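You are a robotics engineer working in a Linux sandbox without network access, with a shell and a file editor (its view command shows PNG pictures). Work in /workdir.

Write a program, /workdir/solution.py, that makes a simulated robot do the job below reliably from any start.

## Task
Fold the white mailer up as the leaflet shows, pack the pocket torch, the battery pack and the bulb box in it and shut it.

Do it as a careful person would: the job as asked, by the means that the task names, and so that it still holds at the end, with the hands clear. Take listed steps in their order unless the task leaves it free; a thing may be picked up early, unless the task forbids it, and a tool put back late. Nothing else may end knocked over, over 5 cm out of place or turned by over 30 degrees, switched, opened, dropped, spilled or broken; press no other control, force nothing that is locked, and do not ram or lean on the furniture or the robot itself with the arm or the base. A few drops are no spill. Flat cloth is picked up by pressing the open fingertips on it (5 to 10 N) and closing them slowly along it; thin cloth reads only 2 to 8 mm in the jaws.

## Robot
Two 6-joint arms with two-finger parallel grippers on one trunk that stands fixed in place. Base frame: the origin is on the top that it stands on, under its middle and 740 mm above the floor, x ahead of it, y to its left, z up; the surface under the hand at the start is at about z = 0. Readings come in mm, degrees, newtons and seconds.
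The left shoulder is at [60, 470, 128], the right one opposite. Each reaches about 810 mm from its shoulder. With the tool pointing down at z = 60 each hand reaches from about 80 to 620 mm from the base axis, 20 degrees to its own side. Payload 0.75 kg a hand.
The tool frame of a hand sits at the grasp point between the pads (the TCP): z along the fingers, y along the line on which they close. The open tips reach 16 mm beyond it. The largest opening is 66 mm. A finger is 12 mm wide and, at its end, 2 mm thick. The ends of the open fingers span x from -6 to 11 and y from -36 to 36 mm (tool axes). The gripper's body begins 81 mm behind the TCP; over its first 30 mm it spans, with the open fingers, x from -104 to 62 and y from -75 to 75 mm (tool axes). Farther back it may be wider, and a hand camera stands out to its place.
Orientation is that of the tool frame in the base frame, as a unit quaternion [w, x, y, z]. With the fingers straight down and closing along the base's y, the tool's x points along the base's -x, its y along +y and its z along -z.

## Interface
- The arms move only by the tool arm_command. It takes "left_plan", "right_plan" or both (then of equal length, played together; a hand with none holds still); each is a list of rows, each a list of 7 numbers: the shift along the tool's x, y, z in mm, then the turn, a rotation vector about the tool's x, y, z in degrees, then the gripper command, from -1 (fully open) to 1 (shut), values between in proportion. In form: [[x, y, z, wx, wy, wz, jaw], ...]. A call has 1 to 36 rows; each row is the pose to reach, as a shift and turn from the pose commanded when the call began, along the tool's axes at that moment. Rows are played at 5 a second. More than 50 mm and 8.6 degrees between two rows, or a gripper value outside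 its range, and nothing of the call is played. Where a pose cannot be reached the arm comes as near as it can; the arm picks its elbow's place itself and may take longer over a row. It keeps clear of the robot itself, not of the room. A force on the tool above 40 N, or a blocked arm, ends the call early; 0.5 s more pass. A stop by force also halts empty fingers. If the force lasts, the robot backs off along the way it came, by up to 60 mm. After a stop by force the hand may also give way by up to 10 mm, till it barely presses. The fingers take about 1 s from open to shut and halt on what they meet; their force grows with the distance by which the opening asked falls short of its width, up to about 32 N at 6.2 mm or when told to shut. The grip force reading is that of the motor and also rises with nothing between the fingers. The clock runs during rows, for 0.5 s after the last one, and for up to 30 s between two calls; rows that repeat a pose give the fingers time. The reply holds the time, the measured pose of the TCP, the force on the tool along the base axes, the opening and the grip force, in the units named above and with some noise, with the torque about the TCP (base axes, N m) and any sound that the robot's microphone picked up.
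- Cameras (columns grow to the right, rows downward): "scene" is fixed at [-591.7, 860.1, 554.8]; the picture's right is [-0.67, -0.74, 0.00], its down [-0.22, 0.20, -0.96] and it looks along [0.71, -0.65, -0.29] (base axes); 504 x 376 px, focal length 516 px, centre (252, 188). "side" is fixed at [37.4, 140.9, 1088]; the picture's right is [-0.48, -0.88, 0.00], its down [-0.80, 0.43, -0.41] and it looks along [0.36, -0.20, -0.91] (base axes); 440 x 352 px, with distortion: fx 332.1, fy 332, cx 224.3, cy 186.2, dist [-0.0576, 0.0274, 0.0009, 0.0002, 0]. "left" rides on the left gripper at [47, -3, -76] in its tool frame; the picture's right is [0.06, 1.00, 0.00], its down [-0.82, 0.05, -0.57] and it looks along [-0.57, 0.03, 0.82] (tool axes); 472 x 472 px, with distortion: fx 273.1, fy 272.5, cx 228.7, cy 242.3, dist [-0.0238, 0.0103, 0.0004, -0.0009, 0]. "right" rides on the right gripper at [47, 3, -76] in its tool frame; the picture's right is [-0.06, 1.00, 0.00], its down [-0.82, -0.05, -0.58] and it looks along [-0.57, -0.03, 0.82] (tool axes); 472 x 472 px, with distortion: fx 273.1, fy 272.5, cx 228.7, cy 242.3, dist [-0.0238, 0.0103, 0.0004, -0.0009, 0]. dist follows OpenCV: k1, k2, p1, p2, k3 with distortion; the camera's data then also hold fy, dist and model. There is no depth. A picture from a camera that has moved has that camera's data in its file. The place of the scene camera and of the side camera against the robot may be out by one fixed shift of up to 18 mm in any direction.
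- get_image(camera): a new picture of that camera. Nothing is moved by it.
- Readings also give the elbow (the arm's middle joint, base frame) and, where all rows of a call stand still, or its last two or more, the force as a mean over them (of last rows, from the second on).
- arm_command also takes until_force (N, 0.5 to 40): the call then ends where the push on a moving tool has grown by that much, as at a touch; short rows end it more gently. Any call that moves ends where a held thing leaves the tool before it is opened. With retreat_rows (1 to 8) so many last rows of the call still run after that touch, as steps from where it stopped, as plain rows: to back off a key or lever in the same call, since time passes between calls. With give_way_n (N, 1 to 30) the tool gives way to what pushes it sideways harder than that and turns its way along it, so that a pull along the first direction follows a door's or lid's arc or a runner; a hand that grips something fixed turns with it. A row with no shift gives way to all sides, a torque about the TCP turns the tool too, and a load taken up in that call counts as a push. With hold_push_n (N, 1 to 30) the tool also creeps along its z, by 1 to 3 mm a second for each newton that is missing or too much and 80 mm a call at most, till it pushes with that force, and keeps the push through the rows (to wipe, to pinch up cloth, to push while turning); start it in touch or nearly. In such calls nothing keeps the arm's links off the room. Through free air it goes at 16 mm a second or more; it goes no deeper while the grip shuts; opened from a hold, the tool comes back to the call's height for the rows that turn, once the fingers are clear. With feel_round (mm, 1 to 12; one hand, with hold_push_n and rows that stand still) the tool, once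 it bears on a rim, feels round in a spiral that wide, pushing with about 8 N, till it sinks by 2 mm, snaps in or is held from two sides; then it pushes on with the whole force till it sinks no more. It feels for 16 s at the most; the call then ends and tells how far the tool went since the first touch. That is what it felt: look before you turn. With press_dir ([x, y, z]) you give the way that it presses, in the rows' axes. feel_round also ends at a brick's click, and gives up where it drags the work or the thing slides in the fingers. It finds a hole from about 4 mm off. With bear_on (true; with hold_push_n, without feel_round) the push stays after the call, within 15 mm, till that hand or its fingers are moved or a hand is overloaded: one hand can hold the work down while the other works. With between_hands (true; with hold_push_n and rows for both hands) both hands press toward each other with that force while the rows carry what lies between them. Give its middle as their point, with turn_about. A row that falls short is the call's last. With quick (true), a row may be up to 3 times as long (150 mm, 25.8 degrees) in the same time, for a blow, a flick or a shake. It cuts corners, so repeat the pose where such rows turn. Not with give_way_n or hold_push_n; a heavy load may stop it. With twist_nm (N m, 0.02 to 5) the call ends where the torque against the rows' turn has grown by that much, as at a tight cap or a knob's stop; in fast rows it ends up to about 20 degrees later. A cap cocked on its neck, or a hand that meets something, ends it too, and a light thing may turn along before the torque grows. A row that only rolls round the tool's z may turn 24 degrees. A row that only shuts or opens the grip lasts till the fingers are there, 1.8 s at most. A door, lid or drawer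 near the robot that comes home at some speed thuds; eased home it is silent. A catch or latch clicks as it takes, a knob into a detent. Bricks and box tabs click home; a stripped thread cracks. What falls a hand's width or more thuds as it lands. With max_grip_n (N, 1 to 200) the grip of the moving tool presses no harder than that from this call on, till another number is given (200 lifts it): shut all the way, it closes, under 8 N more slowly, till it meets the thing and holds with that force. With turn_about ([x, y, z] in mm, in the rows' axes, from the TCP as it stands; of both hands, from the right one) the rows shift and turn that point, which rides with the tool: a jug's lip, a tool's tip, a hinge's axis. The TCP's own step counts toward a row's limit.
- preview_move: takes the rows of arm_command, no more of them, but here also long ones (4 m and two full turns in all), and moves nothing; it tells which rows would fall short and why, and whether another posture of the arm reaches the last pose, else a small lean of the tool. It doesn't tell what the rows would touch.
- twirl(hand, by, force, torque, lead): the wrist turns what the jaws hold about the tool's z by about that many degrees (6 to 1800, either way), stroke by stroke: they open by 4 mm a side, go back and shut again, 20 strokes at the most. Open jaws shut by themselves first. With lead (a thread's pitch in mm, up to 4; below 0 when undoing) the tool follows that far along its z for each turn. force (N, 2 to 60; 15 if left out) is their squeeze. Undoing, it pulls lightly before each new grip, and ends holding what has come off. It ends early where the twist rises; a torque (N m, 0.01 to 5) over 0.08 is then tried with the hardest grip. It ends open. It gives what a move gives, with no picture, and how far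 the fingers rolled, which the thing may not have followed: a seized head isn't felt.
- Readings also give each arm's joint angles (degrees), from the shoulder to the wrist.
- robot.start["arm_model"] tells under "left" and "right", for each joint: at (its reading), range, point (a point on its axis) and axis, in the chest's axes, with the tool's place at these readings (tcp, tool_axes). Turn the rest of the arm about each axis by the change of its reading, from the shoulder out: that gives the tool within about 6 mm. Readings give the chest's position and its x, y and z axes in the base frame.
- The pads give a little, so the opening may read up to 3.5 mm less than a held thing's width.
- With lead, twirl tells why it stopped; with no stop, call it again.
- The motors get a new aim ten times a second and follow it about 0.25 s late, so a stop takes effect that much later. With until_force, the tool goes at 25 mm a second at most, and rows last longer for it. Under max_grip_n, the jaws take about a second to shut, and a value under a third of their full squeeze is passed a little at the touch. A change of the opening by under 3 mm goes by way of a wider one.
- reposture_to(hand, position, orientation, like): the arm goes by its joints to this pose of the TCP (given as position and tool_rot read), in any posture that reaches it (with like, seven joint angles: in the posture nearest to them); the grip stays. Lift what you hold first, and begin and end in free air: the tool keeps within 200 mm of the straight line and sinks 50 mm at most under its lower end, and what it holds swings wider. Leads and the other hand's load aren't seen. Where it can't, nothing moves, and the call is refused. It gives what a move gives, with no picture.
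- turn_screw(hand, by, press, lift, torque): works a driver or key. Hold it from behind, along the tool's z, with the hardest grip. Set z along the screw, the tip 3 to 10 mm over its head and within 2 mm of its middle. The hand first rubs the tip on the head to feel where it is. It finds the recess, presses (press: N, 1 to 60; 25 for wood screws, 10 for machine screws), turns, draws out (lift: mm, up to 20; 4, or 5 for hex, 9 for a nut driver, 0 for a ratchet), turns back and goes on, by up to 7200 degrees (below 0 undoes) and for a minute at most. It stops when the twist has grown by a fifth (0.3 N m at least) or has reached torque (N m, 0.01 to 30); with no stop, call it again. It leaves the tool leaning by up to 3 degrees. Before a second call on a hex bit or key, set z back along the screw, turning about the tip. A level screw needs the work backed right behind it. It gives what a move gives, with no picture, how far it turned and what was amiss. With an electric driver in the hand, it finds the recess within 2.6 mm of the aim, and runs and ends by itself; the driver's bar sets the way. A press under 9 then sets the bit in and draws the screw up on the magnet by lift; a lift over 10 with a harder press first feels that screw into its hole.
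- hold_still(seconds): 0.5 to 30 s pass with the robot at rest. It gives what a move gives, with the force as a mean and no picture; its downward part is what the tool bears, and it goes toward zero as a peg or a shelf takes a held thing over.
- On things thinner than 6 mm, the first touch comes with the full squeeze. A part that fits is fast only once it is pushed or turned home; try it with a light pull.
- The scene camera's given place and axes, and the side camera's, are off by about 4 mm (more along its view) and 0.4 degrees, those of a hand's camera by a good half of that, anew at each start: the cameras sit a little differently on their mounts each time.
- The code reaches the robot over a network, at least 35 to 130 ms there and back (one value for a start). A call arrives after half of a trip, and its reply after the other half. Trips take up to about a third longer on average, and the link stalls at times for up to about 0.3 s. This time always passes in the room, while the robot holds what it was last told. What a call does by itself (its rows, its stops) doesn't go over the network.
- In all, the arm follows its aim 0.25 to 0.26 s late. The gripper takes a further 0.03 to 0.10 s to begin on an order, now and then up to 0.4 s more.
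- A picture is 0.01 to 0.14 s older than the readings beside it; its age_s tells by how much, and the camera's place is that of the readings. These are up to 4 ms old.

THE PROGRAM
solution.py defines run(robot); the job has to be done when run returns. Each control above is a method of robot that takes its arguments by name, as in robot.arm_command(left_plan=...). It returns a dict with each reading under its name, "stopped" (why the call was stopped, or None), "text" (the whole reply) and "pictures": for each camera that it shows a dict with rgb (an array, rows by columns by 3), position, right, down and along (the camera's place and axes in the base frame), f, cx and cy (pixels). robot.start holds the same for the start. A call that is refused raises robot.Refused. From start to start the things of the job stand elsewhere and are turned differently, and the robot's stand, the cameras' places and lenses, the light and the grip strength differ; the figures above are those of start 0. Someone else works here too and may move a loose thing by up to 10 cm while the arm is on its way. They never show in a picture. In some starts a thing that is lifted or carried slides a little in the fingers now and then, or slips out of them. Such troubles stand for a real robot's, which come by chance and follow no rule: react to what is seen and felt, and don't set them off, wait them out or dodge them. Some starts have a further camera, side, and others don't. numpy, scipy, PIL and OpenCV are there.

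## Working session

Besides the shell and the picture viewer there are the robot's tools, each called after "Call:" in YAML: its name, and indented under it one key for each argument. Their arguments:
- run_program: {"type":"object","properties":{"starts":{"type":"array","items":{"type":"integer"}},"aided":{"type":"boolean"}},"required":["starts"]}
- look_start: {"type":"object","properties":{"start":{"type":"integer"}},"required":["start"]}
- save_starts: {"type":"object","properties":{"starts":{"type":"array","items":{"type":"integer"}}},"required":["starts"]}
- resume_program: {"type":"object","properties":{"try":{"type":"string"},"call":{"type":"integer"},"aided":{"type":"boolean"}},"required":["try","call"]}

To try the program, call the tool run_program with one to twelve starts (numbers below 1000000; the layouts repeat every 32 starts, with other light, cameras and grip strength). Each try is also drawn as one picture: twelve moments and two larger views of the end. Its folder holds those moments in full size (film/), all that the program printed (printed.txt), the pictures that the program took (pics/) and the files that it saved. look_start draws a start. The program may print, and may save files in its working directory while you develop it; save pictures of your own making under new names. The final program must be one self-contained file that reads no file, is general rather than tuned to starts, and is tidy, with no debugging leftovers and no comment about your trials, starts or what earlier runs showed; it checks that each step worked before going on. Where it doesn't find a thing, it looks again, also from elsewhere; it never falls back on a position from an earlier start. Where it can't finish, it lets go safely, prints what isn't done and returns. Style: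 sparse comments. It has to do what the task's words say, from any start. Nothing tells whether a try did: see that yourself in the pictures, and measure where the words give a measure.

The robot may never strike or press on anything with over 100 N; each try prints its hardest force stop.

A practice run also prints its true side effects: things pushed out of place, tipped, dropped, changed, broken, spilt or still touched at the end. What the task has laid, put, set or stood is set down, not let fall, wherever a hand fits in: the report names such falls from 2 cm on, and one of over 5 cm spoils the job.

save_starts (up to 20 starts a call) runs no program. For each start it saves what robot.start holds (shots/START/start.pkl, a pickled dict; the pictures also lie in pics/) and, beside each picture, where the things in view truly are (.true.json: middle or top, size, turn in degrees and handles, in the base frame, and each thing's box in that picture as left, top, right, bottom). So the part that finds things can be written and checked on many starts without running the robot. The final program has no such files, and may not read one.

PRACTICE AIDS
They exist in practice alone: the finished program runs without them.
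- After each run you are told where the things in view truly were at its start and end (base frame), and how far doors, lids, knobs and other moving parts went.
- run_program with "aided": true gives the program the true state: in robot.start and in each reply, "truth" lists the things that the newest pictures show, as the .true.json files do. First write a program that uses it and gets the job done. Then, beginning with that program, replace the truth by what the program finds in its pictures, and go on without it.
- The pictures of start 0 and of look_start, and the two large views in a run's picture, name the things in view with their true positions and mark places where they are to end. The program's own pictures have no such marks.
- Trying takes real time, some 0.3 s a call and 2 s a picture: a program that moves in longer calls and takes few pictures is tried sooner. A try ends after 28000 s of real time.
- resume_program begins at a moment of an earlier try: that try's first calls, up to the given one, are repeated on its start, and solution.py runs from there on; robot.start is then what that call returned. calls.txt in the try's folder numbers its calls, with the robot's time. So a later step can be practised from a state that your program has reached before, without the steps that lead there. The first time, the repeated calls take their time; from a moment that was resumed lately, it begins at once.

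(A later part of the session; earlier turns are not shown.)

```bash
cd /workdir; cat src/a_geo.py src/b_model.py src/c_see.py
```

```text
"""Folds the white mailer, packs the torch, the battery pack and the bulb box, and shuts it."""
import itertools

import cv2
import numpy as np
from scipy.ndimage import gaussian_filter, map_coordinates
from scipy.optimize import least_squares
from scipy.spatial.distance import cdist
from scipy.spatial.transform import Rotation

rad, deg, norm = np.radians, np.degrees, np.linalg.norm
EX, EY, EZ = np.eye(3)


class Trouble(Exception):
    pass


# ---------------------------------------------------------------- geometry

def sin(a):
    return np.sin(rad(a))


def cos(a):
    return np.cos(rad(a))


def wrap(a):
    return (a + 180) % 360 - 180


def unit(v):
    return np.asarray(v, float) / norm(v)


def rot(v):
    return cv2.Rodrigues(rad(np.asarray(v, float)))[0]


def rotvec(R):
    return deg(Rotation.from_matrix(R).as_rotvec())


def pose(R=None, p=(0, 0, 0)):
    T = np.eye(4)
    T[:3, 3] = p
    if R is not None:
        T[:3, :3] = R
    return T


def inv(T):
    return pose(T[:3, :3].T, -T[:3, :3].T @ T[:3, 3])


def apply(T, P):
    return np.asarray(P, float) @ T[:3, :3].T + T[:3, 3]


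def about(point, turn):
    R = rot(turn)
    return pose(R, point - R @ point)


def planar(x, y, yaw):
    return pose(rot([0, 0, yaw]), (x, y, 0))


def yaw_of(T):
    return deg(np.arctan2(T[1, 0], T[0, 0]))


def raised(T, dz):
    return pose(None, (0, 0, dz)) @ T


def blend(A, B, t):
    return pose(A[:3, :3] @ rot(t * rotvec(A[:3, :3].T @ B[:3, :3])), A[:3, 3] + t * (B[:3, 3] - A[:3, 3]))


def delta(A, B):
    return np.r_[B[:3, 3] - A[:3, 3], rotvec(B[:3, :3] @ A[:3, :3].T)]


def nudge(T, d):
    return pose(rot(d[3:]) @ T[:3, :3], T[:3, 3] + d[:3])


def gap(A, B):
    d = delta(A, B)
    return norm(d[:3]), norm(d[3:])


def axes(z, y):
    z = unit(z)
    y = unit(y - z * np.dot(y, z))
    return np.stack([np.cross(y, z), y, z], 1)


def aim(azimuth, tilt, roll=0):
    """Tool pointing down, tilted toward the azimuth, closing across it at roll 0."""
    return rot([0, 0, azimuth]) @ rot([0, 180 - tilt, 0]) @ rot([0, 0, roll])


def tool(R, point, opening=0, finger=0, reach=16):
    """Tool pose that puts a fingertip (finger = +1 or -1), or the middle between them, at the point."""
    return pose(R, point - R @ [4, finger * opening / 2, reach])


def read_pose(reply, hand):
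    w, x, y, z = reply[hand + '_tool_rot']
    return pose(Rotation.from_quat([x, y, z, w]).as_matrix(), reply[hand + '_position'])


def camera_pose(cam):
    U, _, V = np.linalg.svd(np.stack([cam['right'], cam['down'], cam['along']], 1))
    return pose(U @ V, cam['position'])


def project(cam, P):
    z = np.maximum(P[..., 2], 1e-3)
    x, y = P[..., 0] / z, P[..., 1] / z
    k = cam.get('dist', np.zeros(5))
    r2 = np.minimum(x * x + y * y, 3)
    g = 1 + k[0] * r2 + k[1] * r2 ** 2 + k[4] * r2 ** 3
    u = x * g + 2 * k[2] * x * y + k[3] * (r2 + 2 * x * x)
    v = y * g + k[2] * (r2 + 2 * y * y) + 2 * k[3] * x * y
    return np.stack([cam['f'] * u + cam['cx'], cam.get('fy', cam['f']) * v + cam['cy']], -1)


def sample(image, uv, order=1, outside=None):
    mode = dict(mode='nearest') if outside is None else dict(mode='constant', cval=outside)
    return map_coordinates(image, [uv[..., 1], uv[..., 0]], order=order, **mode)


# ---------------------------------------------------------------- the mailer
# Its frame: origin under the middle of the floor, y toward the lid; '+' and '-' are the ends along x.

CARD = 3.0


def mirrored(points):
    return [(-x, y) for x, y in points[::-1]]


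def arc(x, y, r, a0, a1, n):
    return [(x + r * cos(a), y + r * sin(a)) for a in np.linspace(a0, a1, n)]


def make_panels():
    """name: (parent, a point of the crease, the way out across it, outline)"""
    corner = [(72, 217.2), *arc(50, 252, 22, 0, 90, 5)]
    panels = {
        'floor': (None, (0, 0), (1, 0), [(-88.3, -52.5), (88.3, -52.5), (88.3, 52.5), (-88.3, 52.5)]),
        'front': ('floor', (0, -52.5), (0, -1),
                  [(-85, -115), *arc(0, -115, 11, 180, 0, 7), (85, -115), (85, -52.5), (-85, -52.5)]),
        'back': ('floor', (0, 52.5), (0, 1), [(-85, 52.5), (85, 52.5), (85, 115.5), (-85, 115.5)]),
        'lid': ('back', (0, 115.5), (0, 1), [(-77, 115.5), (77, 115.5), (77, 217.2), (-77, 217.2)]),
        'tuck': ('lid', (0, 217.2), (0, 1), corner + mirrored(corner))}
    ear = [(85, 56.3), (130, 56.3), (133, 59.5), (133, 97.3), (109, 111), (85, 113.2)]
    wing = [(77, 118.4), (86, 119.5), (97, 124.4), (109, 133.8), (120, 145.8), (130.8, 161), (130.8, 191), (77, 210.5)]
    ends = {
        'back ear': ('back', (85, 52.5), ear),
        'front ear': ('front', (85, -52.5), [(x, -y) for x, y in ear[::-1]]),
        'wing': ('lid', (77, 115.5), wing),
        'outer': ('floor', (88.3, 0), [(88.3, -53.2), (151.2, -53.2), (151.2, 53.2), (88.3, 53.2)]),
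        'rim': ('outer', (151.2, 0), [(151.2, -49), (158.3, -49), (158.3, 49), (151.2, 49)]),
        'inner': ('rim', (158.3, 0), [(158.3, -49), (219, -46.3), (219, 46.3), (158.3, 49)])}
    for s, mark in ((1, '+'), (-1, '-')):
        for name, (parent, (x, y), outline) in ends.items():
            parent += mark if parent in ends else ''
            panels[name + mark] = (parent, (s * x, y), (s, 0), outline if s > 0 else mirrored(outline))
    return {name: (parent, pose(axes(EZ, np.cross(EZ, [*way, 0])), (*point, CARD / 2)), np.array(outline, float))
            for name, (parent, point, way, outline) in panels.items()}


PANELS = make_panels()
SLOTS = [np.array([(-2.3, -11.5), (-2.3, 11.5), (2.3, 11.5), (2.3, -11.5)]) + (x, y)
         for x in (-81.7, 81.7) for y in (-27.6, 27.6)]
MARK = {1: '+', -1: '-'}


def panel_poses(angles):
    poses = {}
    for name, (parent, H, _) in PANELS.items():
        poses[name] = poses[parent] @ about(H[:3, 3], -angles.get(name, 0) * H[:3, 1]) if parent else np.eye(4)
    return poses


def crease(name, angles):
    """Frame on a crease: x runs on from the parent panel, y along the crease, z out of the parent's inner face."""
    parent, H, _ = PANELS[name]
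    return panel_poses(angles)[parent] @ H


def inside(outline, xy):
    a, b = outline, np.roll(outline, -1, 0)
    x, y = xy[:, :1], xy[:, 1:2]
    with np.errstate(all='ignore'):
        cross = a[:, 0] + (y - a[:, 1]) * (b[:, 0] - a[:, 0]) / (b[:, 1] - a[:, 1])
        return (((a[:, 1] > y) != (b[:, 1] > y)) & (x < cross)).sum(1) % 2 == 1


def cut_edges():
    """Points along the cut edges: panel number, place and outward normal."""
    rows = []
    for k, (name, (_, _, outline)) in enumerate(PANELS.items()):
        for ring in [outline] + (SLOTS if name == 'floor' else []):
            for a, b in zip(ring, np.roll(ring, -1, 0)):
                t, n = unit(b - a), max(1, int(norm(b - a) / 4))
                rows += [(k, *(a + (b - a) * (i + .5) / n), CARD / 2, t[1], -t[0], 0) for i in range(n)]
    rows = np.array(rows)
    probe = rows[:, 1:3] + rows[:, 4:6] / 2
    joined = np.any([inside(p[2], probe) for p in PANELS.values()], 0) & ~np.any([inside(s, probe) for s in SLOTS], 0)
    return rows[~joined, 0].astype(int), rows[~joined, 1:4], rows[~joined, 4:]


def surface_grid():
    grid = np.mgrid[-216:217:12, -112:275:12].reshape(2, -1).T.astype(float)
    rows = np.array([(k, x, y, CARD / 2) for k, p in enumerate(PANELS.values()) for x, y in grid[inside(p[2], grid)]])
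    return np.r_[rows[:, 0].astype(int), EDGE_PANEL[::2]], np.r_[rows[:, 1:], EDGE_AT[::2]]


EDGE_PANEL, EDGE_AT, EDGE_OUT = cut_edges()
GRID_PANEL, GRID_AT = surface_grid()


def folded(angles, panel, points, w=1):
    T = np.array(list(panel_poses(angles).values()))[panel]
    return np.einsum('nij,nj->ni', T[:, :3, :3], points) + w * T[:, :3, 3]


def hidden(angles, eye, points, panel):
    """Which points lie behind another panel as seen from the eye."""
    out = np.zeros(len(points), bool)
    for k, (name, T) in enumerate(panel_poses(angles).items()):
        e, p = apply(inv(T), eye) - EZ * CARD / 2, apply(inv(T), points) - EZ * CARD / 2
        with np.errstate(all='ignore'):
            t = (e[2] - np.sign(e[2]) * CARD / 2) / (e[2] - p[:, 2])
        near = (panel != k) & (t > 0) & ((1 - t) * norm(p - e, axis=1) > 1)
        out[near] |= inside(PANELS[name][2], (e + (p[near] - e) * t[near, None])[:, :2])
    return out


# ---------------------------------------------------------------- pictures

FINGER_OUTLINE = np.array([[19.8, 14.8, -29.7], [9, .25, 16.2], [-.7, -.35, 15.3], [-20.1, 6.05, -24.2]])


class View:
    """A picture with the camera's pose in the base frame."""

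    def __init__(self, cam, C):
        self.cam, self.C = cam, C
        rgb = cam['rgb'].astype(np.float32)
        self.red = gaussian_filter(rgb[..., 0], .7)
        soft = cv2.GaussianBlur(rgb, (0, 0), 1)
        dark = ((soft.max(2) < 95) & (soft[..., 1] < 1.17 * soft[..., 0] + 4)).astype(np.uint8)
        block = np.ones((11, 11), np.uint8)
        self.robot = cv2.dilate(cv2.morphologyEx(dark, cv2.MORPH_OPEN, block), block)

    def edges(self, C, angles, reach):
        """Seeks the step from the white face to what is beside it, across each cut edge in sight."""
        up = folded(angles, EDGE_PANEL, np.tile(EZ, (len(EDGE_AT), 1)), 0)
        facing = ((C[:3, 3] - folded(angles, EDGE_PANEL, EDGE_AT)) * up).sum(1)
        local = EDGE_AT + np.sign(facing)[:, None] * EZ * CARD / 2
        P, out = folded(angles, EDGE_PANEL, local), folded(angles, EDGE_PANEL, EDGE_OUT, 0)
        Pc = apply(inv(C), P)
        uv = project(self.cam, Pc)
        t = project(self.cam, apply(inv(C), P + np.cross(up, out) / 2)) - uv
        n = t[:, ::-1] * [1, -1] / (norm(t, axis=1)[:, None] + 1e-9)
        n *= np.sign(((project(self.cam, apply(inv(C), P + out / 2)) - uv) * n).sum(1))[:, None]
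        ok = (Pc[:, 2] > 20) & (np.abs(facing) > .15 * norm(Pc, axis=1)) & (sample(self.robot, uv, 0, 1) == 0)
        ok[ok] = ~hidden(angles, C[:3, 3], P[ok], EDGE_PANEL[ok])
        uv, n = uv[ok], n[ok]
        s = np.arange(-reach - 1, reach + 1.01, .5)
        line = uv[:, None] + n[:, None] * s[:, None]
        profile, s = sample(self.red, line), s[2:-2]
        step = (profile[:, :-4] - profile[:, 4:]) * (sample(self.robot, line, 0, 1)[:, 2:-2] == 0)
        j = ((np.minimum(step, 60) + .2 * step) * (1 - .5 * (s / reach) ** 2)).argmax(1).clip(1, len(s) - 2)
        a, b, c = (step[np.arange(len(j)), j + k] for k in (-1, 0, 1))
        offset = s[j] + .5 * np.clip((a - c) / (2 * (a - 2 * b + c) - 1e-6), -1, 1)
        return EDGE_PANEL[ok], local[ok], n, (uv * n).sum(1) + offset, (b > 22) & (a > 0) & (c > 0)


class Fit:
    """Fits the mailer's place, the free creases (name: spread in degrees) and small camera errors to views."""

    def __init__(self, views, M, angles, free=(), slide=(8, 8, 3), camera=(.8, .25), reaches=(16, 10, 6, 4, 3)):
        free = dict(free)
        spread = np.r_[slide, list(free.values()), np.tile(np.repeat(camera, 3), len(views))]
        x, k = np.zeros(len(spread)), 3 + len(free)

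        def state(x):
            v = x * spread
            place = M @ planar(*v[:3])
            bent = {**angles, **{name: angles.get(name, 0) + d for name, d in zip(free, v[3:])}}
            return place, bent, [nudge(inv(place) @ w.C, d) for w, d in zip(views, v[k:].reshape(-1, 6))]

        def errors(x):
            _, bent, cams = state(x)
            return np.concatenate([(project(w.cam, apply(inv(C), folded(bent, panel, P))) * n).sum(1) - target
                                   for w, C, (panel, P, n, target, _) in zip(views, cams, found)])

        for reach in reaches:
            _, bent, cams = state(x)
            found = [w.edges(C, bent, reach) for w, C in zip(views, cams)]
            clear = np.concatenate([f[4] for f in found])
            for _ in range(3):
                r = errors(x)
                J = np.stack([(errors(x + 1e-3 * e) - r) * 1e3 for e in np.eye(len(x))], 1)
                weight = clear / (1 + (5 * r / reach) ** 2) * (2 / reach) ** 2
                A = J.T @ (J * weight[:, None]) + np.eye(len(x))
                x = x - np.linalg.solve(A, J.T @ (weight * r) + x)
        self.M, self.angles, self.cameras = state(x)
        self.covariance = np.linalg.inv(A) * np.outer(spread, spread)
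        self.doubt = dict(zip(free, np.sqrt(np.diag(self.covariance))[3:]))
        matched, panel = clear & (np.abs(errors(x)) < 1.2), np.concatenate([f[0] for f in found])
        self.matched, self.share = matched.sum(), matched.sum() / max(1, len(matched))
        self.support = {name: (matched[panel == i].sum(), (panel == i).sum()) for i, name in enumerate(PANELS)}


def camera_shift(views, mount):
    """How far a hand's camera sits from its given place, from the outlines of the open fingers."""
    points, ways = [], []
    for side in (-1, 1):
        f = (FINGER_OUTLINE + [0, 33, 0]) * [1, side, 1]
        for k, parts in enumerate((np.linspace(.3, .93, 8), (.3, .5, .7), np.linspace(.07, .9, 8))):
            points += [f[k] + (f[k + 1] - f[k]) * t for t in parts]
            ways += [unit(f[k + 1] - f[k]) * side] * len(parts)
    points, shift = np.array(points), np.zeros(3)
    image = gaussian_filter(np.max([w.cam['rgb'][..., 1] for w in views], 0).astype(np.float32), .7)

    def pixels(P):
        return project(views[0].cam, apply(inv(mount), P))

    for reach in (22, 14, 8, 4, 3):
        uv = pixels(points - shift)
        t = pixels(points + ways - shift) - uv
        n = t[:, ::-1] * [-1, 1] / norm(t, axis=1)[:, None]
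        s = np.arange(-reach - 1, reach + 1.01, .25)
        profile = sample(image, uv[:, None] + n[:, None] * s[:, None])
        step = (profile[:, 8:] - profile[:, :-8]) * np.sign(np.median(profile[:, -1] - profile[:, 0]))
        step *= np.minimum(profile[:, 8:], profile[:, :-8]) < 110
        target, clear = (uv * n).sum(1) + s[4:-4][step.argmax(1)], step.max(1) > 20
        shift = least_squares(lambda d: np.r_[((pixels(points - d) * n).sum(1) - target) * clear, d / 2.5],
                              shift, loss='cauchy', f_scale=reach / 5).x
    return shift
```

```bash
cd /workdir; cat src/d_arm.py
```

```text
# ---------------------------------------------------------------- arms

JOINTS = [0, 1, 3, 4, 5, 6]
UPPER_ARM, FOREARM, HAND = np.array([59.55, 0, 300]), 300, 199.7
JOINT_DRAG = np.array([.33, .57, .42, .18, .1, .3])      # degrees that a joint trails its command
JOINT_GIVE = np.array([0, .152, .147, .9, .45, 0])       # degrees a N m
BODY = np.array([[0, -48, -103, 27], [0, 0, -108, 30], [0, 48, -103, 27], [-42, 0, -110, 26], [-78, 0, -108, 27],
                 [48, 0, -82, 15], [0, 0, -155, 35], [0, 0, -200, 40]], float)
FINGER = np.array([[4, 1, 11, 6], [3, 3, -2, 11], [1, 6, -22, 18], [0, 8, -52, 26]], float)


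class Arm:
    """Joint angles are as read; adding offset to them gives the true posture."""

    def __init__(self, start, name):
        model = start['arm_model'][name]
        self.name, self.limits = name, np.array(model['range'])[JOINTS]
        self.root, self.sense = model['point'][1] + np.round(start['chest position']), np.sign(model['axis'][0][2])
        self.offset, self.bias, self.way = np.zeros((3, 6))
        self.mount = self.given_mount = inv(read_pose(start, name)) @ camera_pose(start['pictures'][name])
        self.read(start)
        self.want, self.sent, self.opening = self.q, None, 66

    def links(self, q):
        A = rot(EZ * self.sense * q[0])
        B, C = A @ rot(EY * q[1]), A @ rot(EY * (q[1] + q[2]))
        D = C @ rot(EZ * self.sense * q[3])
        R = D @ rot(EY * q[4]) @ rot(EZ * self.sense * q[5])
        elbow = self.root + B @ UPPER_ARM
        wrist = elbow + C[:, 2] * FOREARM
        turn_axes = [self.sense * EZ, A[:, 1], A[:, 1], self.sense * C[:, 2], D[:, 1], self.sense * R[:, 2]]
        return pose(R, wrist + R[:, 2] * HAND), elbow, wrist, turn_axes

    def true_pose(self, q):
        return self.links(q + self.offset)[0]

    def postures(self, T):
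        """Both wrist postures for a pose, and how much the arm falls short of it."""
        w = T[:3, 3] - T[:3, 2] * HAND - self.root
        d, u, lean = norm(w), norm(UPPER_ARM), deg(np.arctan2(UPPER_ARM[0], UPPER_ARM[2]))
        turn = deg(np.arctan2(w[1], w[0]))
        bend = deg(np.arccos(np.clip((d * d - u * u - FOREARM ** 2) / (2 * u * FOREARM), -1, 1)))
        lift = deg(np.arccos(w[2] / d) - np.arctan2(FOREARM * sin(bend), u + FOREARM * cos(bend))) - lean
        W = (rot(EZ * turn) @ rot(EY * (lift + bend + lean))).T @ T[:3, :3]
        a, b, c = deg([np.arctan2(W[1, 2], W[0, 2]), np.arccos(np.clip(W[2, 2], -1, 1)), np.arctan2(W[2, 1], -W[2, 0])])
        s = self.sense
        return [np.array([s * turn, lift, bend + lean, wrap(s * a + k), b * cos(k), wrap(s * c + k)])
                for k in (0, 180)], d - u - FOREARM + 8

    def as_read(self, T, near):
        return min(self.postures(T)[0], key=lambda q: np.abs(q - near)[3:].sum())

    def room(self, q):
        return np.minimum(q - self.limits[:, 0], self.limits[:, 1] - q).min()

    def solve(self, T, near):
        q = self.as_read(T, near + self.offset) - self.offset
        if self.postures(T)[1] > 0 or self.room(q) < 2:
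            raise Trouble(f'the {self.name} hand cannot reach {np.round(T[:3, 3])}')
        return q

    def line(self, poses, q, mm, degrees):
        path, A = [q], self.true_pose(q)
        for B in poses:
            n = int(np.ceil(max(1, *np.divide(gap(A, B), (mm, degrees)))))
            for i in range(n):
                path.append(self.solve(blend(A, B, (i + 1) / n), path[-1]))
            A = B

    def read(self, reply):
        self.q = self.as_read(read_pose(reply, self.name), np.array(reply[self.name + '_joint angles'])[JOINTS])
        self.force = np.array(reply.get(self.name + '_mean force', reply[self.name + '_ft_force']))
        self.width = reply[self.name + '_width']

    @property
    def at(self):
        return self.true_pose(self.q)

    @property
    def goal(self):
        return self.true_pose(self.want)

    def command(self, q):
        """The pose to send so that the soft joints come to rest at q."""
        self.way, self.want = np.clip(self.way + (q - self.want) * 10, -1, 1), q
        T, elbow, wrist, turn_axes = self.links(q)
        pivots = [self.root, self.root, elbow, elbow, wrist, wrist]
        masses = [(1, .3 * self.root + .7 * elbow, .8), (2, elbow + (wrist - elbow) / 3, .32),
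                  (3, wrist + (elbow - wrist) / 6, .41), (4, apply(T, [0, 0, -147]), .12), (5, apply(T, [-10, 0, -95]), .7)]
        load = [sum(np.cross(c - pivots[i], EZ * 9.81e-3 * m) @ turn_axes[i] for k, c, m in masses if k >= i)
                for i in range(6)]
        return self.links(q + JOINT_GIVE * load + self.bias + JOINT_DRAG * self.way)[0]

    def spheres(self, q, fingers=None):
        """The hand and the forearm as spheres, with 'all' of the fingers, their 'roots' or none of them."""
        T, elbow, wrist, _ = self.links(q + self.offset)
        finger = FINGER[{'all': 0, 'roots': 2, None: 4}[fingers]:] + [0, self.opening / 2, 0, 0]
        hand = np.r_[BODY, finger, finger * [1, -1, 1, 1]]
        arm = [[*(wrist + (elbow - wrist) * t), 36] for t in np.linspace(.2, 1, 5)]
        return np.r_[np.c_[apply(T, hand[:, :3]), hand[:, 3]], arm]


class Rig:
    """Moves both arms and keeps them clear of each other and of what stands about."""

    def __init__(self, robot):
        self.robot = robot
        self.arms = self.left, self.right = [Arm(robot.start, name) for name in ('left', 'right')]
        self.M, self.angles = None, {}
        self.fixtures = np.array([[0, 0, z, 48 if z < 100 else 35] for z in range(20, 700, 40)]
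                                 + [[*a.root[:2], z, r] for a in self.arms for z, r in ((0, 95), (90, 65))], float)

    def other(self, arm):
        return self.right if arm is self.left else self.left

    def call(self, name, **args):
        reply = getattr(self.robot, name)(**args)
        if 'left_position' in reply:
            for arm in self.arms:
                arm.read(reply)
        return reply

    def card(self, *changes):
        """Spheres on the raised parts of the mailer, as it is and with each change of its creases."""
        if self.M is None:
            return np.zeros((0, 4))
        P = np.concatenate([folded({**self.angles, **c}, GRID_PANEL, GRID_AT) for c in ({}, *changes)])
        P = np.unique(np.round(P[P[:, 2] > 8] / 6), axis=0) * 6
        return np.c_[apply(self.M, P), np.full(len(P), 3)]

    def clearance(self, arm, path, around, fingers):
        around, out = np.r_[self.fixtures, around], []
        for q in path:
            S = arm.spheres(q, fingers)
            low = (S[:, 2] - S[:, 3])[:None if fingers == 'all' else len(BODY)]
            out.append(min((cdist(S[:, :3], around[:, :3]) - S[:, 3:] - around[:, 3]).min(),
                           low.min() - 14, 585 - np.abs(S[:, 1]).max()))
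        return np.array(out)

    def choose(self, arm, options, around=None, fingers=None):
        """Of the options (lists of poses), the number of the easiest one and its path in the joints."""
        mate, ranked = self.other(arm), []
        around = mate.spheres(mate.q, 'all') if around is None else around
        for k, poses in enumerate(options):
            for q in arm.postures(poses[0])[0]:
                try:
                    path = arm.line(poses, q - arm.offset, 25, 8)
                except Trouble:
                    continue
                cost = (np.abs(path[0] - arm.want).sum() / 60 + max(0, np.abs(np.diff(path, axis=0)).max() - 14)
                        + max(0, 10 - min(map(arm.room, path))) + max(0, 22 - np.abs(path[:, 4]).min()))
                ranked.append((cost, k, path))
        best = (60, None, None)
        for cost, k, path in sorted(ranked, key=lambda r: r[0]):
            if cost < best[0]:
                cost += 1.5 * max(0, 20 - self.clearance(arm, path, around, fingers).min())
                best = min(best, (cost, k, path), key=lambda r: r[0])
        if best[1] is None:
            raise Trouble(f'the {arm.name} hand has no way to work at {np.round(options[0][-1][:3, 3])}')
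        self.cost = best[0]
        return best[1:]

    def route(self, arm, q):
        """Postures to pass on the way to q, each leg straight in the joints."""
        def lifted(near):
            found = [[]]
            for dz, back in itertools.product((50, 110, 180), (0, 90)):
                T = raised(arm.true_pose(near), dz)
                T[:2, 3] += back * unit(arm.root[:2] - T[:2, 3])
                try:
                    found.append([arm.solve(T, near)])
                except Trouble:
                    pass
            return found

        def shortfall(a, b):
            key = a.tobytes() + b.tobytes()
            if key not in legs:
                t = np.linspace(0, 1, int(np.abs(b - a).max() / 6) + 8)
                clear = self.clearance(arm, a + (b - a) * t[:, None], around, 'all')
                allowed = np.minimum(20, np.minimum(max(clear[0] - 3, -30) + 200 * t * (clear[0] < 20),
                                                    max(clear[-1] - 3, -30) + 200 * (1 - t) * (clear[-1] < 20)))
                legs[key] = max(0, (allowed - clear).max())
            return legs[key]

        mate = self.other(arm)
        legs, best, around = {}, (np.inf, None), np.r_[self.card(), mate.spheres(mate.q, 'all')]
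        for a, b in sorted(itertools.product(lifted(arm.q), lifted(q)), key=lambda ab: len(ab[0] + ab[1])):
            way = [arm.q, *a, *b, q]
            best = min(best, (sum(map(shortfall, way, way[1:])), way[1:]), key=lambda r: r[0])
            if best[0] == 0:
                break
        return best[1]

    def jump(self, arm, q):
        arm.sent = arm.command(q)
        x, y, z, w = Rotation.from_matrix(arm.sent[:3, :3]).as_quat().tolist()
        reply = self.call('reposture_to', hand=arm.name, position=arm.sent[:3, 3].tolist(), orientation=[w, x, y, z],
                          like=np.insert(q, 2, 0).tolist())
        return self.went_through(reply)

    def went_through(self, reply):
        if not (reply['stopped'] or 'out of reach' in reply['text'] or 'short by' in reply['text']):
            return True
        for arm in self.arms:
            arm.want, arm.sent = arm.q, None
        return False

    def go(self, arm, q, opening=None):
        """Takes the hand through free air to a posture."""
        if opening is not None and opening < arm.opening:
            self.grip(arm, opening)
        for step in self.route(arm, q):
            if not self.jump(arm, step):
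                raise Trouble(f'the {arm.name} arm was stopped on its way')
        if opening is not None and opening > arm.opening:
            self.grip(arm, opening)

    def play(self, arm, path, openings=None, **extras):
        if arm.sent is None:
            self.jump(arm, arm.q)
        rows, last = [], arm.sent
        for q, opening in zip(path, [arm.opening] * len(path) if openings is None else openings):
            T = arm.command(q)
            n = int(np.ceil(max(1, *np.divide(gap(last, T), (49, 8.4)))))
            rows += [(blend(last, T, (i + 1) / n), opening) for i in range(n)]
            last, arm.opening = T, opening
        for i in range(0, len(rows), 36):
            steps = [(inv(arm.sent) @ T, opening) for T, opening in rows[i:i + 36]]
            plan = [[*D[:3, 3].tolist(), *rotvec(D[:3, :3]).tolist(), float(1 - opening / 33)] for D, opening in steps]
            arm.sent = rows[i:i + 36][-1][0]
            if not self.went_through(self.call('arm_command', **{arm.name + '_plan': plan}, **extras)):
                return False
        return True

    def move(self, arm, *poses, mm=12, degrees=4, rest=0, **extras):
        path = list(arm.line(poses, arm.want, mm, degrees)[1:])
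        return self.play(arm, path + path[-1:] * rest, **extras)

    def grip(self, arm, opening, **extras):
        return self.play(arm, [arm.want], [opening], **extras)

    def settle(self, arm, tolerance=1.0):
        for _ in range(2):
            if gap(arm.at, arm.goal)[0] < tolerance:
                break
            error = arm.want - arm.q
            big = np.abs(error) > .06
            arm.bias += error * big * np.where(error * arm.way > 0, 1, .5)
            arm.way = np.where(big, np.sign(error), arm.way)
            self.play(arm, [arm.want] * 2)

    def picture(self, arm):
        cam = self.call('get_image', camera=arm.name)['pictures'][arm.name]
        q = arm.as_read(camera_pose(cam) @ inv(arm.given_mount), arm.q)
        view = View(cam, arm.true_pose(q) @ arm.mount)
        view.arm, view.q = arm, q
        return view
```

```bash
cd /workdir; cat src/e_job.py; cat dev/hx.py dev/x1.py dev/fk.py dev/build.py dev/sol.py mk.sh
```

```text
# ---------------------------------------------------------------- the job

CENTRE = np.array([0, 50, 0])


def sprung(peak):
    """Where a crease comes to rest after it has been bent to the peak."""
    return .55 * (peak - 9)


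def on_flap(angle, radius, along=0, behind=CARD / 2):
    """A point on the outer face of a flap at that angle, in its crease's frame."""
    return np.array([radius * cos(angle) + behind * sin(angle), along, radius * sin(angle) - behind * cos(angle)])


class Job(Rig):
    def __init__(self, robot):
        super().__init__(robot)
        self.places, self.shots = [], []

    def note(self, what):
        pass

    def near(self, side):
        """The arm at that end of the mailer."""
        return self.left if side * self.M[1, 0] > 0 else self.right

    def bearing(self, arm, point):
        return deg(np.arctan2(*(point - arm.root)[1::-1]))

    def gaze(self, arm, R, target, distance):
        return pose(R, target - R @ apply(arm.mount, EZ * distance))

    def stand(self, arm, poses, opening=None):
        mate = self.other(arm)
        around = np.r_[self.card(), mate.spheres(mate.q, 'all')]
        _, path = self.choose(arm, [[T, T] for T in poses], around, 'all')
        self.go(arm, path[0], opening)

    def park(self, arm):
        side = np.sign(arm.root[1])
        self.stand(arm, [tool(aim(-55 * side, 10, roll), [230, 330 * side, 170]) for roll in (0, 90, -90)])

    def calibrate(self, arms):
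        """Learns the joints' and cameras' errors from pictures of the flat blank."""
        self.places.append(self.M)
        for arm in arms:
            target = apply(self.M, CENTRE)
            target += unit((arm.root - target) * [1, 1, 0]) * np.clip(norm(arm.root - target) - 520, 0, 130)
            for tilt, roll, distance in ((12, 0, 260), (15, 70, 220), (25, 140, 230), (25, -140, 230), (15, -70, 220)):
                try:
                    self.stand(arm, [self.gaze(arm, aim(self.bearing(arm, target), tilt + more, roll), target, distance + 2 * more)
                                     for more in (0, 12)], 66)
                except Trouble:
                    continue
                view = self.picture(arm)
                fit = Fit([view], self.M, self.angles, slide=(.01,) * 3, camera=(30, 6), reaches=(40, 30, 20, 14, 8, 5, 3, 3))
                self.note(f'view {fit.matched} {fit.share:.2f}')
                if fit.matched > 90 and fit.share > .6:
                    covariance = 4 * fit.covariance[3:, 3:] + np.diag(np.repeat([.4, .1], 3) ** 2)
                    self.shots.append((view, fit.cameras[0], np.linalg.inv(np.linalg.cholesky(covariance)), len(self.places) - 1))
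            self.park(arm)
        views = [[s[0] for s in self.shots if s[0].arm is arm] for arm in self.arms]
        shifts = [camera_shift(v, arm.given_mount) if v else np.zeros(3) for arm, v in zip(self.arms, views)]
        spread = np.r_[np.tile([1, .6, .6, 2, 1.2, 3, .5, .5, .5, .25, .25, .25], 2), np.tile([20, 20, 6], len(self.places))]

        def adopt(x):
            v = x * spread
            for arm, shift, own in zip(self.arms, shifts, v[:24].reshape(2, 12)):
                arm.offset, arm.mount = own[:6], pose(None, shift + own[6:9]) @ arm.given_mount @ pose(rot(own[9:]))
            return [M @ planar(*d) for M, d in zip(self.places, v[24:].reshape(-1, 3))]

        def errors(x):
            places = adopt(x)
            return np.concatenate([W @ delta(C, inv(places[k]) @ w.arm.true_pose(w.q) @ w.arm.mount)
                                   for w, C, W, k in self.shots] + [x])

        best = least_squares(errors, np.zeros(len(spread)), loss='soft_l1', f_scale=2, max_nfev=12)
        self.places = adopt(best.x)
        self.M = self.places[-1]
        self.note(f'cal {best.cost:.0f} {len(self.shots)} {self.left.offset} {self.right.offset}')

    def look(self, arm, free=(), slide=(8, 8, 3), reaches=(16, 10, 6, 4, 3)):
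        fit = Fit([self.picture(arm)], self.M, self.angles, free, slide, reaches=reaches)
        if fit.matched > 30 and fit.share > .4:
            self.M, self.angles = fit.M, fit.angles
        self.note(f'look {fit.matched} {fit.share:.2f} ' + ' '.join(f'{n}~{fit.angles[n]:.0f}' for n in dict(free)))
        return fit

    def hold(self, arm, spots, work, changes=()):
        """Presses the mailer down at one of the spots, out of the way of the other hand's work."""
        mate = self.other(arm)
        around = np.concatenate([self.card(*changes)] + [mate.spheres(q, 'all') for q in [mate.q, *work]])
        if arm.opening:
            self.grip(arm, 0)
        options = []
        for spot, turn, tilt, roll in itertools.product(spots, range(-90, 91, 30), (10, 25, 40), (0, 90, 180, -90)):
            p = apply(self.M, [*spot, CARD + (5 if roll % 180 == 0 else 2) * sin(tilt)])
            T = tool(aim(self.bearing(arm, p) + turn, tilt, roll), p)
            options.append([raised(T, 25), T])
        k, path = self.choose(arm, options, around, 'roots')
        self.go(arm, path[0])
        self.settle(arm)
        self.move(arm, raised(options[k][1], -7), mm=6)
        self.note(f'hold {k % 84 // 12 * 30 - 90} {(10, 25, 40)[k % 12 // 4]} {k % 4 * 90} cost {self.cost:.0f}')

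    def let_go(self, arm):
        self.move(arm, raised(arm.goal, 45))

    def work(self, arm, plan, variants, opening, holder=None, changes=(), free=()):
        """Brings the hand to the start of a plan, with the other one holding the mailer, and plans anew from there."""
        before, arm.opening = arm.opening, opening
        k, path = self.choose(arm, [plan(v) for v in variants], np.zeros((0, 4)) if holder else None)
        self.note(f'work {variants[k]} cost {self.cost:.0f}')
        if holder:
            self.hold(self.other(arm), holder, path, changes)
        arm.opening = before
        self.go(arm, path[0], opening)
        self.settle(arm)
        self.look(arm, free)
        return plan(variants[k])

    def prise(self, arm, name, length, along, peak, holder):
        """Lifts a flat flap by friction on its cut edge, so that it stays a little raised."""
        def plan(finger):
            H = self.M @ crease(name, self.angles)

            def at(point, tilt):
                return H @ tool(aim(180, tilt, 90 * finger), point, 66, -finger)

            return ([at([length + 9, along, z], 15) for z in (30, -4)] + [at([length - 6, along, -3], 15)]
                    + [at(on_flap(a, length - 6, along), 15 + a / 5) for a in np.arange(10, peak + 1, 10)]
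                    + [at(on_flap(peak - 10, length + 20, along), 15 + peak / 5)])

        poses = self.work(arm, plan, (1, -1), 66, holder)
        self.move(arm, *poses[:2], mm=6)
        self.move(arm, poses[2], mm=3)
        self.note('edge')
        self.move(arm, *poses[3:-1], mm=4)
        self.note('prised')
        self.move(arm, poses[-1], rest=1)
        self.angles[name] = sprung(peak)
        self.look(arm, {name: 10})

    def sweep(self, arm, name, along, track, holder, changes, turns=(0,)):
        """Pushes a raised flap over with the shut fingers; the track gives angle, radius and tilt."""
        def plan(variant):
            turn, roll = variant
            H = self.M @ crease(name, self.angles)
            return [H @ tool(aim(180 + turn, tilt, roll), on_flap(a, r, along, 4)) for a, r, tilt in track]

        return self.work(arm, plan, list(itertools.product(turns, (0, 90, 180, -90))), 0, holder, changes)

    def fold_back(self):
        arm, holder = self.left, self.right
        self.prise(arm, 'tuck', 56.8, 0, 80, [(0, 0)])
        self.let_go(holder)
        track = [(10, 240, 35), (2.5, 232, 35), (2.5, 195, 35), (10, 195, 40), (20, 192, 48), (40, 182, 55), (60, 160, 55), (75, 125, 55),
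                 (88, 85, 55), (100, 55, 55)] + [(a, 50, 55 - (a - 110) / 4) for a in range(110, 191, 10)]
        poses = self.sweep(arm, 'back', -40, track, [(175, 0)], [{'back': a, 'lid': b} for a, b in ((60, 30), (100, 10), (130, 0), (150, 0), (170, -20))])
        self.move(arm, *poses[:3], mm=8)
        for i in range(3, len(poses), 2):
            self.move(arm, *poses[i:i + 2], mm=10)
            self.note(f'back {track[min(i + 1, len(track) - 1)]}#')
        self.move(arm, *poses[:8:-1], poses[6], poses[5], rest=1)
        self.angles.update(back=88)
        self.note('back done#')
        self.let_go(holder)

    def drag(self, arm, target):
        spot = apply(self.M, [0, -10, CARD])
        shift = pose(None, [*(target - self.M[:2, 3]), 0])
        options = []
        for tilt, roll in itertools.product((5, 20), (0, 90, -90)):
            T = tool(aim(self.bearing(arm, spot), tilt, roll), spot)
            options.append([raised(T, 25), raised(T, -7), shift @ raised(T, -7), shift @ raised(T, 25)])
        self.grip(arm, 0)
        k, path = self.choose(arm, options, self.card(), 'roots')
        self.go(arm, path[0])
        self.move(arm, options[k][1], mm=6)
        start = arm.at[:2, 3]
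        self.move(arm, options[k][2], rest=1)
        self.note('dragged')
        self.M = pose(None, [*(arm.at[:2, 3] - start), 0]) @ self.M
        self.move(arm, raised(arm.at, 25))

    def turn(self, arm, side, angle):
        """Turns the mailer by pushing on the side edge of one end."""
        way = side * np.sign(angle)
        centre = np.array([-side * 85, 25, 0])
        options = []
        for tilt, roll in itertools.product((15,), (90, -90)):
            R = aim(90 * way, tilt, roll)
            start = [tool(R, [side * 200, -way * 58, z]) for z in (25, -2)]
            options.append([self.M @ T for T in start] + [self.M @ about(centre, EZ * a) @ tool(R, [side * 200, -way * 48, -2])
                                                        for a in np.linspace(0, angle, 7)])
        k, path = self.choose(arm, options)
        self.go(arm, path[0], 0)
        self.settle(arm)
        self.move(arm, *options[k], mm=8)
        self.M = self.M @ about(centre, EZ * angle)
        self.note('turned')
        self.move(arm, raised(arm.goal, 30))

    def survey(self, arm, free=()):
        target = apply(self.M, [0, 20, 20])
        self.stand(arm, [self.gaze(arm, aim(self.bearing(arm, target), 10, roll), target, 270) for roll in (0, 45, -45)], 66)
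        return self.look(arm, free, (20, 20, 8), (40, 30, 20, 14, 8, 5, 3))


from sol import *
import pickle,glob,time,os
np.set_printoptions(suppress=True,precision=1,linewidth=250)
NM={'front wall':'front','back wall':'back','lid':'lid','tuck flap':'tuck'}
for a,t in (('left','-'),('right','+')):
    NM.update({f'{a} back ear':'back ear'+t,f'{a} front ear':'front ear'+t,f'{a} lid wing':'wing'+t,f'{a} outer wall':'outer'+t,f'{a} wall top':'rim'+t,f'{a} inner wall':'inner'+t})
def SH(n): return n.replace('back ear','be').replace('front ear','fe').replace('outer','o').replace('inner','i').replace('rim','r').replace('wing','w')
def S(v): return '('+','.join(str(int(round(x))) for x in v)+')'
def out(*a):
    with open('dbg.txt','a') as f: print(*a,file=f)
def truth(r,name='white mailer'):
    t=[t for t in r.get('truth',[]) if t['name']==name]; return t[0] if t else None
def tangles(r): return {NM[t['name'][13:]]:t['now'] for t in r.get('truth',[]) if t['name'][13:] in NM}
def tpose(r,name='white mailer'):
    m=truth(r,name); return planar(*m['centre'][:2],m['yaw']) if m else None
class Dev(Job):
    def __init__(s,robot):
        s.log=[]; s.n=0; s.ta={}; s.shown={}; s.last=None; s.tag=''; super().__init__(robot)
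    def call(s,name,**k):
        r=super().call(name,**k); s.n+=1; s.ta.update(tangles(r))
        if 'hand' in k: s.last=k['hand']
        for h in ('left','right'):
            if h+'_plan' in k: s.last=h
        s.log.append(dict(n=s.n,name=name,args=k if name!='arm_command' else None,r=r,M=s.M,ang=dict(s.angles),ta=dict(s.ta),tag=s.tag,arms={a.name:dict(q=a.q,want=a.want,off=a.offset,X=a.mount,X0=a.given_mount,T=a.at,width=a.width) for a in s.arms}))
        t=r.get('text','')
        snd=[l for l in t.split('\n') if any(w in l for w in ('sound','heard','click','thud','short by','out of reach'))]
        if r.get('stopped') or snd: out(f'  {s.n} !!',r.get('stopped') or '',*[l[:150] for l in snd])
        return r
    def note(s,what):
        s.tag=what.strip('#')
        if what.endswith('#'): s.call('get_image',camera=getattr(s,'cam','scene'))
        r=s.log[-1]['r'] if s.log else {}; o=f'{s.n:3d} {s.tag}:'
        if getattr(s,'quiet',None) and what.startswith(s.quiet): return
        for k,v in sorted(s.ta.items()):
            if abs(v-s.shown.get(k,0))>1.5: o+=f' {SH(k)}={v:.0f}'; s.shown[k]=v
        m=truth(r)
        if m and s.M is not None: o+=f" M{S([*apply(inv(s.M),m['centre'])[:2],wrap(m['yaw']-yaw_of(s.M))])}"+(f" t{m['tilt']}" if m['tilt'] else '')
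        if s.last and s.M is not None and not what.startswith(('look','work','view','cal')):
            a=getattr(s,s.last); I=inv(s.M); o+=f' {a.name[0]}{S(apply(I@a.at,[4,0,16]))} e{S(I[:3,:3]@(a.at-a.goal)[:3,3])} F{S(I[:3,:3]@a.force)}'
        out(o)
    def mark(s,name):
        robot,log=s.robot,s.log; s.robot=None; s.log=[]; pickle.dump(s,open(f'mark_{name}.pkl','wb')); s.robot,s.log=robot,log; out('MARK',name,s.n,'clock',[e['r']['clock'] for e in log if 'clock' in e['r']][-1:])
    def save(s): pickle.dump(s.log,open('log.pkl','wb'))
def restore(robot,run,name):
    j=pickle.load(open(glob.glob(f'/workdir/runs/{run}*/mark_{name}.pkl')[0],'rb')); j.robot=robot
    if hasattr(robot,'load'): robot.load(j)
    for a in j.arms: a.sent=None
    return j
from hx import *
def run(robot):
    j=Dev(robot); L,R=j.arms
    try:
        j.M=tpose(robot.start); j.calibrate([R,L])
        j.drag(R,np.array([235,-170])); j.survey(R)
        j.turn(R,1,-yaw_of(j.M)); j.survey(R)
        j.drag(R,np.array([205,-125])); j.survey(R); j.mark('placed')
        j.fold_back(); j.survey(R,{'back':10,'lid':15}); j.park(L); j.mark('back')
    finally: j.save()
import sys,importlib,json
from hx import *
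import hx
class Fake:
    class Refused(Exception): pass
    def __init__(s,n):
        s.start=pickle.load(open(f'/workdir/shots/{n}/start.pkl','rb')); s.start['truth']=json.load(open(f'/workdir/shots/{n}/pics/000_side.true.json'))['things']; s.t=0
def call(s,name,**k):
    f=s.robot; s.n+=1
    if name=='arm_command': f.t+=.6+.2*len(k.get('left_plan',k.get('right_plan')))
    if name=='reposture_to': f.t+=2
    for h in ('left','right'):
        if h+'_plan' in k or k.get('hand')==h: s.last=h
    for a in s.arms: a.q=a.want
    if s.last:
        a=getattr(s,s.last); m=s.other(a); c=s.clearance(a,[a.q],m.spheres(m.q,'all'),None)[0]
        if c<0: print('   close',s.n,a.name,round(c))
    r=dict(text='',stopped=None,clock=f.t); s.log.append(dict(r=r)); return r
if __name__=='__main__':
    os.chdir('/tmp'); Dev.call=call; hx.out=print
    def look(s,*a,**k): s.n+=1
    Dev.look=look; Dev.calibrate=lambda s,a:[s.park(x) for x in a]; Dev.save=lambda s:None; Dev.quiet=tuple(sys.argv[3].split(',')) if len(sys.argv)>3 else None
    f=Fake(int(sys.argv[2])); t=time.time(); importlib.import_module(sys.argv[1]).run(f); print('time',round(f.t),'cpu',round(time.time()-t))
import glob
def source(): return ''.join(open(f).read() for f in sorted(glob.glob('/workdir/src/?_*.py')))
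if __name__=='__main__': open('/workdir/solution.py','w').write(source())
from build import source
open('/tmp/sol_all.py','w').write(source()); exec(compile(source(),'/tmp/sol_all.py','exec'))
#!/bin/bash
cat > /workdir/solution.py <<EOF
import sys; sys.path.insert(0,'/workdir/dev'); sys.dont_write_bytecode=True
from $1 import run
EOF
```

Call:
run_program:
  starts: [2]
  aided: true

```text
start 2: the program crashed; ended at 14 s after 10 calls; force stops 0; side effects: none; picture: runs/017_start2/film.png
truly, at the start (base frame, mm): white mailer middle [247.0, -228.0, 2.0], turned -22.0 degrees; pocket torch middle [390.0, 185.0, 9.0], turned -54.0 degrees; white mailer inside top [249.0, -225.0, 3.0], turned -22.0 degrees; battery pack middle [231.0, -447.0, 8.0], turned 1.0 degrees; bulb box middle [353.0, -453.0, 8.0], turned 112.0 degrees; white mailer tuck flap middle [340.0, -2.0, 2.0], turned to -0.0 degrees (shut 90.0, open 0.0); white mailer lid middle [311.0, -74.0, 2.0], turned to -0.0 degrees (shut 90.0, open 0.0); white mailer left lid wing middle [218.0, -36.0, 2.0], turned to 0.0 degrees (shut 90.0, open 0.0); white mailer back wall middle [279.0, -150.0, 2.0], turned to -0.0 degrees (shut 90.0, open 0.0); white mailer left back ear middle [179.0, -111.0, 2.0], turned to 0.0 degrees (shut 90.0, open 0.0); white mailer right lid wing middle [403.0, -112.0, 2.0], turned to 0.0 degrees (shut 90.0, open 0.0); white mailer right front ear middle [316.0, -346.0, 2.0], turned to -0.0 degrees (shut 90.0, open 0.0); white mailer right back ear middle [379.0, -193.0, 2.0], turned to 0.0 degrees (shut 90.0, open 0.0); white mailer right inner wall middle [422.0, -300.0, 2.0], turned to 0.0 degrees (shut 90.0, open 0.0); white mailer right wall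 top middle [391.0, -287.0, 2.0], turned to 0.0 degrees (shut 90.0, open 0.0); white mailer right outer wall middle [358.0, -274.0, 2.0], turned to -0.0 degrees (shut 90.0, open 0.0)
truly, at the end (base frame, mm): white mailer middle [247.0, -228.0, 2.0], turned -22.0 degrees; pocket torch middle [390.0, 185.0, 9.0], turned -54.0 degrees; white mailer inside top [249.0, -225.0, 3.0], turned -22.0 degrees; battery pack middle [231.0, -447.0, 8.0], turned 1.0 degrees; bulb box middle [353.0, -453.0, 8.0], turned 112.0 degrees; white mailer front wall middle [215.0, -306.0, 2.0], turned to 0.0 degrees (shut 90.0, open 0.0); white mailer right front ear middle [316.0, -346.0, 2.0], turned to -0.0 degrees (shut 90.0, open 0.0); white mailer right outer wall middle [358.0, -274.0, 2.0], turned to -0.0 degrees (shut 90.0, open 0.0); white mailer tuck flap middle [340.0, -2.0, 2.0], turned to -0.0 degrees (shut 90.0, open 0.0); white mailer left front ear middle [116.0, -264.0, 2.0], turned to -0.0 degrees (shut 90.0, open 0.0); white mailer right wall top middle [391.0, -287.0, 2.0], turned to 0.0 degrees (shut 90.0, open 0.0); white mailer lid middle [311.0, -74.0, 2.0], turned to -0.0 degrees (shut 90.0, open 0.0); white mailer left lid wing middle [218.0, -36.0, 2.0], turned to 0.0 degrees (shut 90.0, open 0.0); white mailer back wall middle [279.0, -150.0, 2.0], turned to -0.0 degrees (shut 90.0, open 0.0); white mailer left outer wall middle [136.0, -183.0, 2.0], turned to -0.0 degrees (shut 90.0, open 0.0); white mailer right inner wall middle [422.0, -300.0, 2.0], turned to 0.0 degrees (shut 90.0, open 0.0)
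truly, parts that move: white mailer tuck flap turns from 90 (shut) to 0 (open) degrees: -0 at the start, -0 to -0 on the way, -0 at the end; white mailer lid turns from 90 (shut) to 0 (open) degrees: -0 at the start, -0 to -0 on the way, -0 at the end; white mailer left lid wing turns from 90 (shut) to 0 (open) degrees: 0 at the start, 0 to 0 on the way, 0 at the end; white mailer back wall turns from 90 (shut) to 0 (open) degrees: -0 at the start, -0 to -0 on the way, -0 at the end; white mailer left back ear turns from 90 (shut) to 0 (open) degrees: 0 at the start, 0 to 0 on the way, 0 at the end; white mailer right lid wing turns from 90 (shut) to 0 (open) degrees: 0 at the start, 0 to 0 on the way, 0 at the end; white mailer right front ear turns from 90 (shut) to 0 (open) degrees: -0 at the start, -0 to -0 on the way, -0 at the end; white mailer right back ear turns from 90 (shut) to 0 (open) degrees: 0 at the start, 0 to 0 on the way, 0 at the end
Traceback (most recent call last):
  File "/workdir/dev/x1.py", line 5, in run
    j.M=tpose(robot.start); j.calibrate([R,L])
                            ~~~~~~~~~~~^^^^^^^
  File "/tmp/sol_all.py", line 674, in calibrate
    self.park(arm)
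    ~~~~~~~~~^^^^^
  File "/tmp/sol_all.py", line 654, in park
    self.stand(arm, [tool(aim(-55 * side, 10, roll), [230, 330 * side, 170]) for roll in (0, 90, -90)])
    ~~~~~~~~~~^^^^^^^^^^^^^^^^^^^^^^^^^^^^^^^^^^^^^^^^^^^^^^^^^^^^^^^^^^^^^^^^^^^^^^^^^^^^^^^^^^^^^^^^^
  File "/tmp/sol_all.py", line 650, in stand
    self.go(arm, path[0], opening)
    ~~~~~~~^^^^^^^^^^^^^^^^^^^^^^^
  File "/tmp/sol_all.py", line 567, in go
    raise Trouble(f'the {arm.name} arm was stopped on its way')
sol.Trouble: the right arm was stopped on its way
```

```bash
cd /workdir; cat runs/017*/dbg.txt; cat runs/017*/calls.txt | cut -c1-300; cat dev/sheet.py dev/lg.py; python3 -c "
import pickle,sys; sys.path.insert(0,'dev'); import hx
L=pickle.load(open('runs/017_start2/log.pkl','rb')); print(L[-1]['r']['text']); print(L[-1]['args'])"
```

```text
  1 !! stopped (right hand): the arm was blocked (upper arm on something outside); the commanded pose is now the measured one
  3 view 321 0.92: M(0,0,0)
  5 view 245 0.99: M(0,0,0)
  7 view 343 0.95: M(0,0,0)
  9 view 259 0.97: M(0,0,0)
  10 !! stopped (right hand): the arm was blocked (upper arm on something outside); the commanded pose is now the measured one
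1 1.8 s reposture_to
2 3.8 s reposture_to
3 3.8 s get_image
4 5.6 s reposture_to
5 5.6 s get_image
6 10.5 s reposture_to
7 10.6 s get_image
8 12.4 s reposture_to
9 12.4 s get_image
10 14.0 s reposture_to
import sys,pickle,glob
from model import *
run=sorted(glob.glob('/workdir/runs/'+sys.argv[1]+'*'))[-1]; L=pickle.load(open(run+'/log.pkl','rb'))
E=[(i+1,e) for i,e in enumerate(L['log']) if 'cam' in e]
sel=eval('E'+sys.argv[2]) if sys.argv[2][0]=='[' else [x for x in E if str(x[0]) in sys.argv[2].split(',')]
w=int(sys.argv[3]) if len(sys.argv)>3 else 400; nc=int(sys.argv[4]) if len(sys.argv)>4 else 4
ims=[]
for i,e in sel:
    cam=e['r']['pictures'][e['cam']]; im=cam['rgb']
    if e['cam'] in('left','right'): im=im[::-1,::-1]
    elif e['M'] is not None:
        c=xf(inv(cam_pose(cam)),xf(e['M'],[0,20,60])); u=project(cam,c); r=int(cam['f']*260/c[2]); im=cv2.getRectSubPix(np.ascontiguousarray(im),(2*r,2*r),tuple(map(float,u)))
    im=cv2.resize(im,(w,w),interpolation=cv2.INTER_CUBIC); cv2.putText(im,f"{i} {e['cam']} {e['note']}",(4,16),0,.55,(255,0,0),1); ims.append(im)
while len(ims)%nc: ims.append(ims[0]*0)
cv2.imwrite('/workdir/pics/a.png',np.vstack([np.hstack(ims[i:i+nc]) for i in range(0,len(ims),nc)])[...,::-1])
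import sys,glob
from dbg import *
run=sorted(glob.glob('/workdir/runs/'+sys.argv[1]+'*'))[-1]; L=pickle.load(open(run+'/log.pkl','rb'))['log']
for i in range(int(sys.argv[2]),int(sys.argv[3])+1):
    e=L[i-1]; r=e['r']
    if 'left_position' not in r: continue
    I=inv(e['M']); o=f"{i} {e['note']}"
    for h,a in e['arms'].items():
        if len(sys.argv)>4 and h[0]!=sys.argv[4]: continue
        o+=f" | {h[0]} {xf(I@a['T'],TIP)} F{S(I[:3,:3]@r[h+'_ft_force'])} q{S(deg(a['q']))} dq{deg(a['want']-a['q'])} w{a['width']:.0f}"
    m=truth(r); print(o,S(xf(I,m['centre'])) if m else '',r['stopped'] or '')
clock: 14.0
left_position: [288.0, -1.7, 200.2]
left_tool_rot: [-0.004, 0.004, 1.0, 0.01]
left_ft_force: [0.9, -0.7, -0.1]
left_torque: [0.04, 0.03, 0.02]
left_width: 65.9
left_gripper_force: 0.0
left_joint angles: [64.2, 40.3, 0.0, 34.0, -0.1, 107.0, 63.7]
left_elbow: [165.7, 256.2, 321.4]
right_position: [249.4, -309.5, 158.3]
right_tool_rot: [-0.097, 0.934, -0.343, 0.022]
right_ft_force: [3.8, 1.4, 1.5]
right_torque: [-0.09, 0.03, 0.1]
right_width: 66.3
right_gripper_force: 0.0
right_joint angles: [37.3, -26.6, 0.0, 129.8, 4.0, 66.1, -103.6]
right_elbow: [-4.1, -520.5, 422.0]
the right upper arm leant on something, up to 41 N
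chest position: [0.1, 0.0, 127.9]
chest axes: [[1.0, -0.0001, 0.0], [0.0001, 1.0, -0.0001], [0.0, 0.0001, 1.0]]
hardest press of base, trunk or arm so far: 144 N
stops so far: 2
stopped (right hand): the arm was blocked (upper arm on something outside); the commanded pose is now the measured one
{'hand': 'right', 'position': [228.2912229048206, -329.4997796212706, 194.4463582948143], 'orientation': [-0.09474526896677109, 0.9488927367664763, -0.2988951670597676, 0.0358829657157046], 'like': [37.54119010874579, -33.40265594964907, 0.0, 128.91289762474523, 3.092332465037572, 74.96268218020711, -108.01237508055681]}
```

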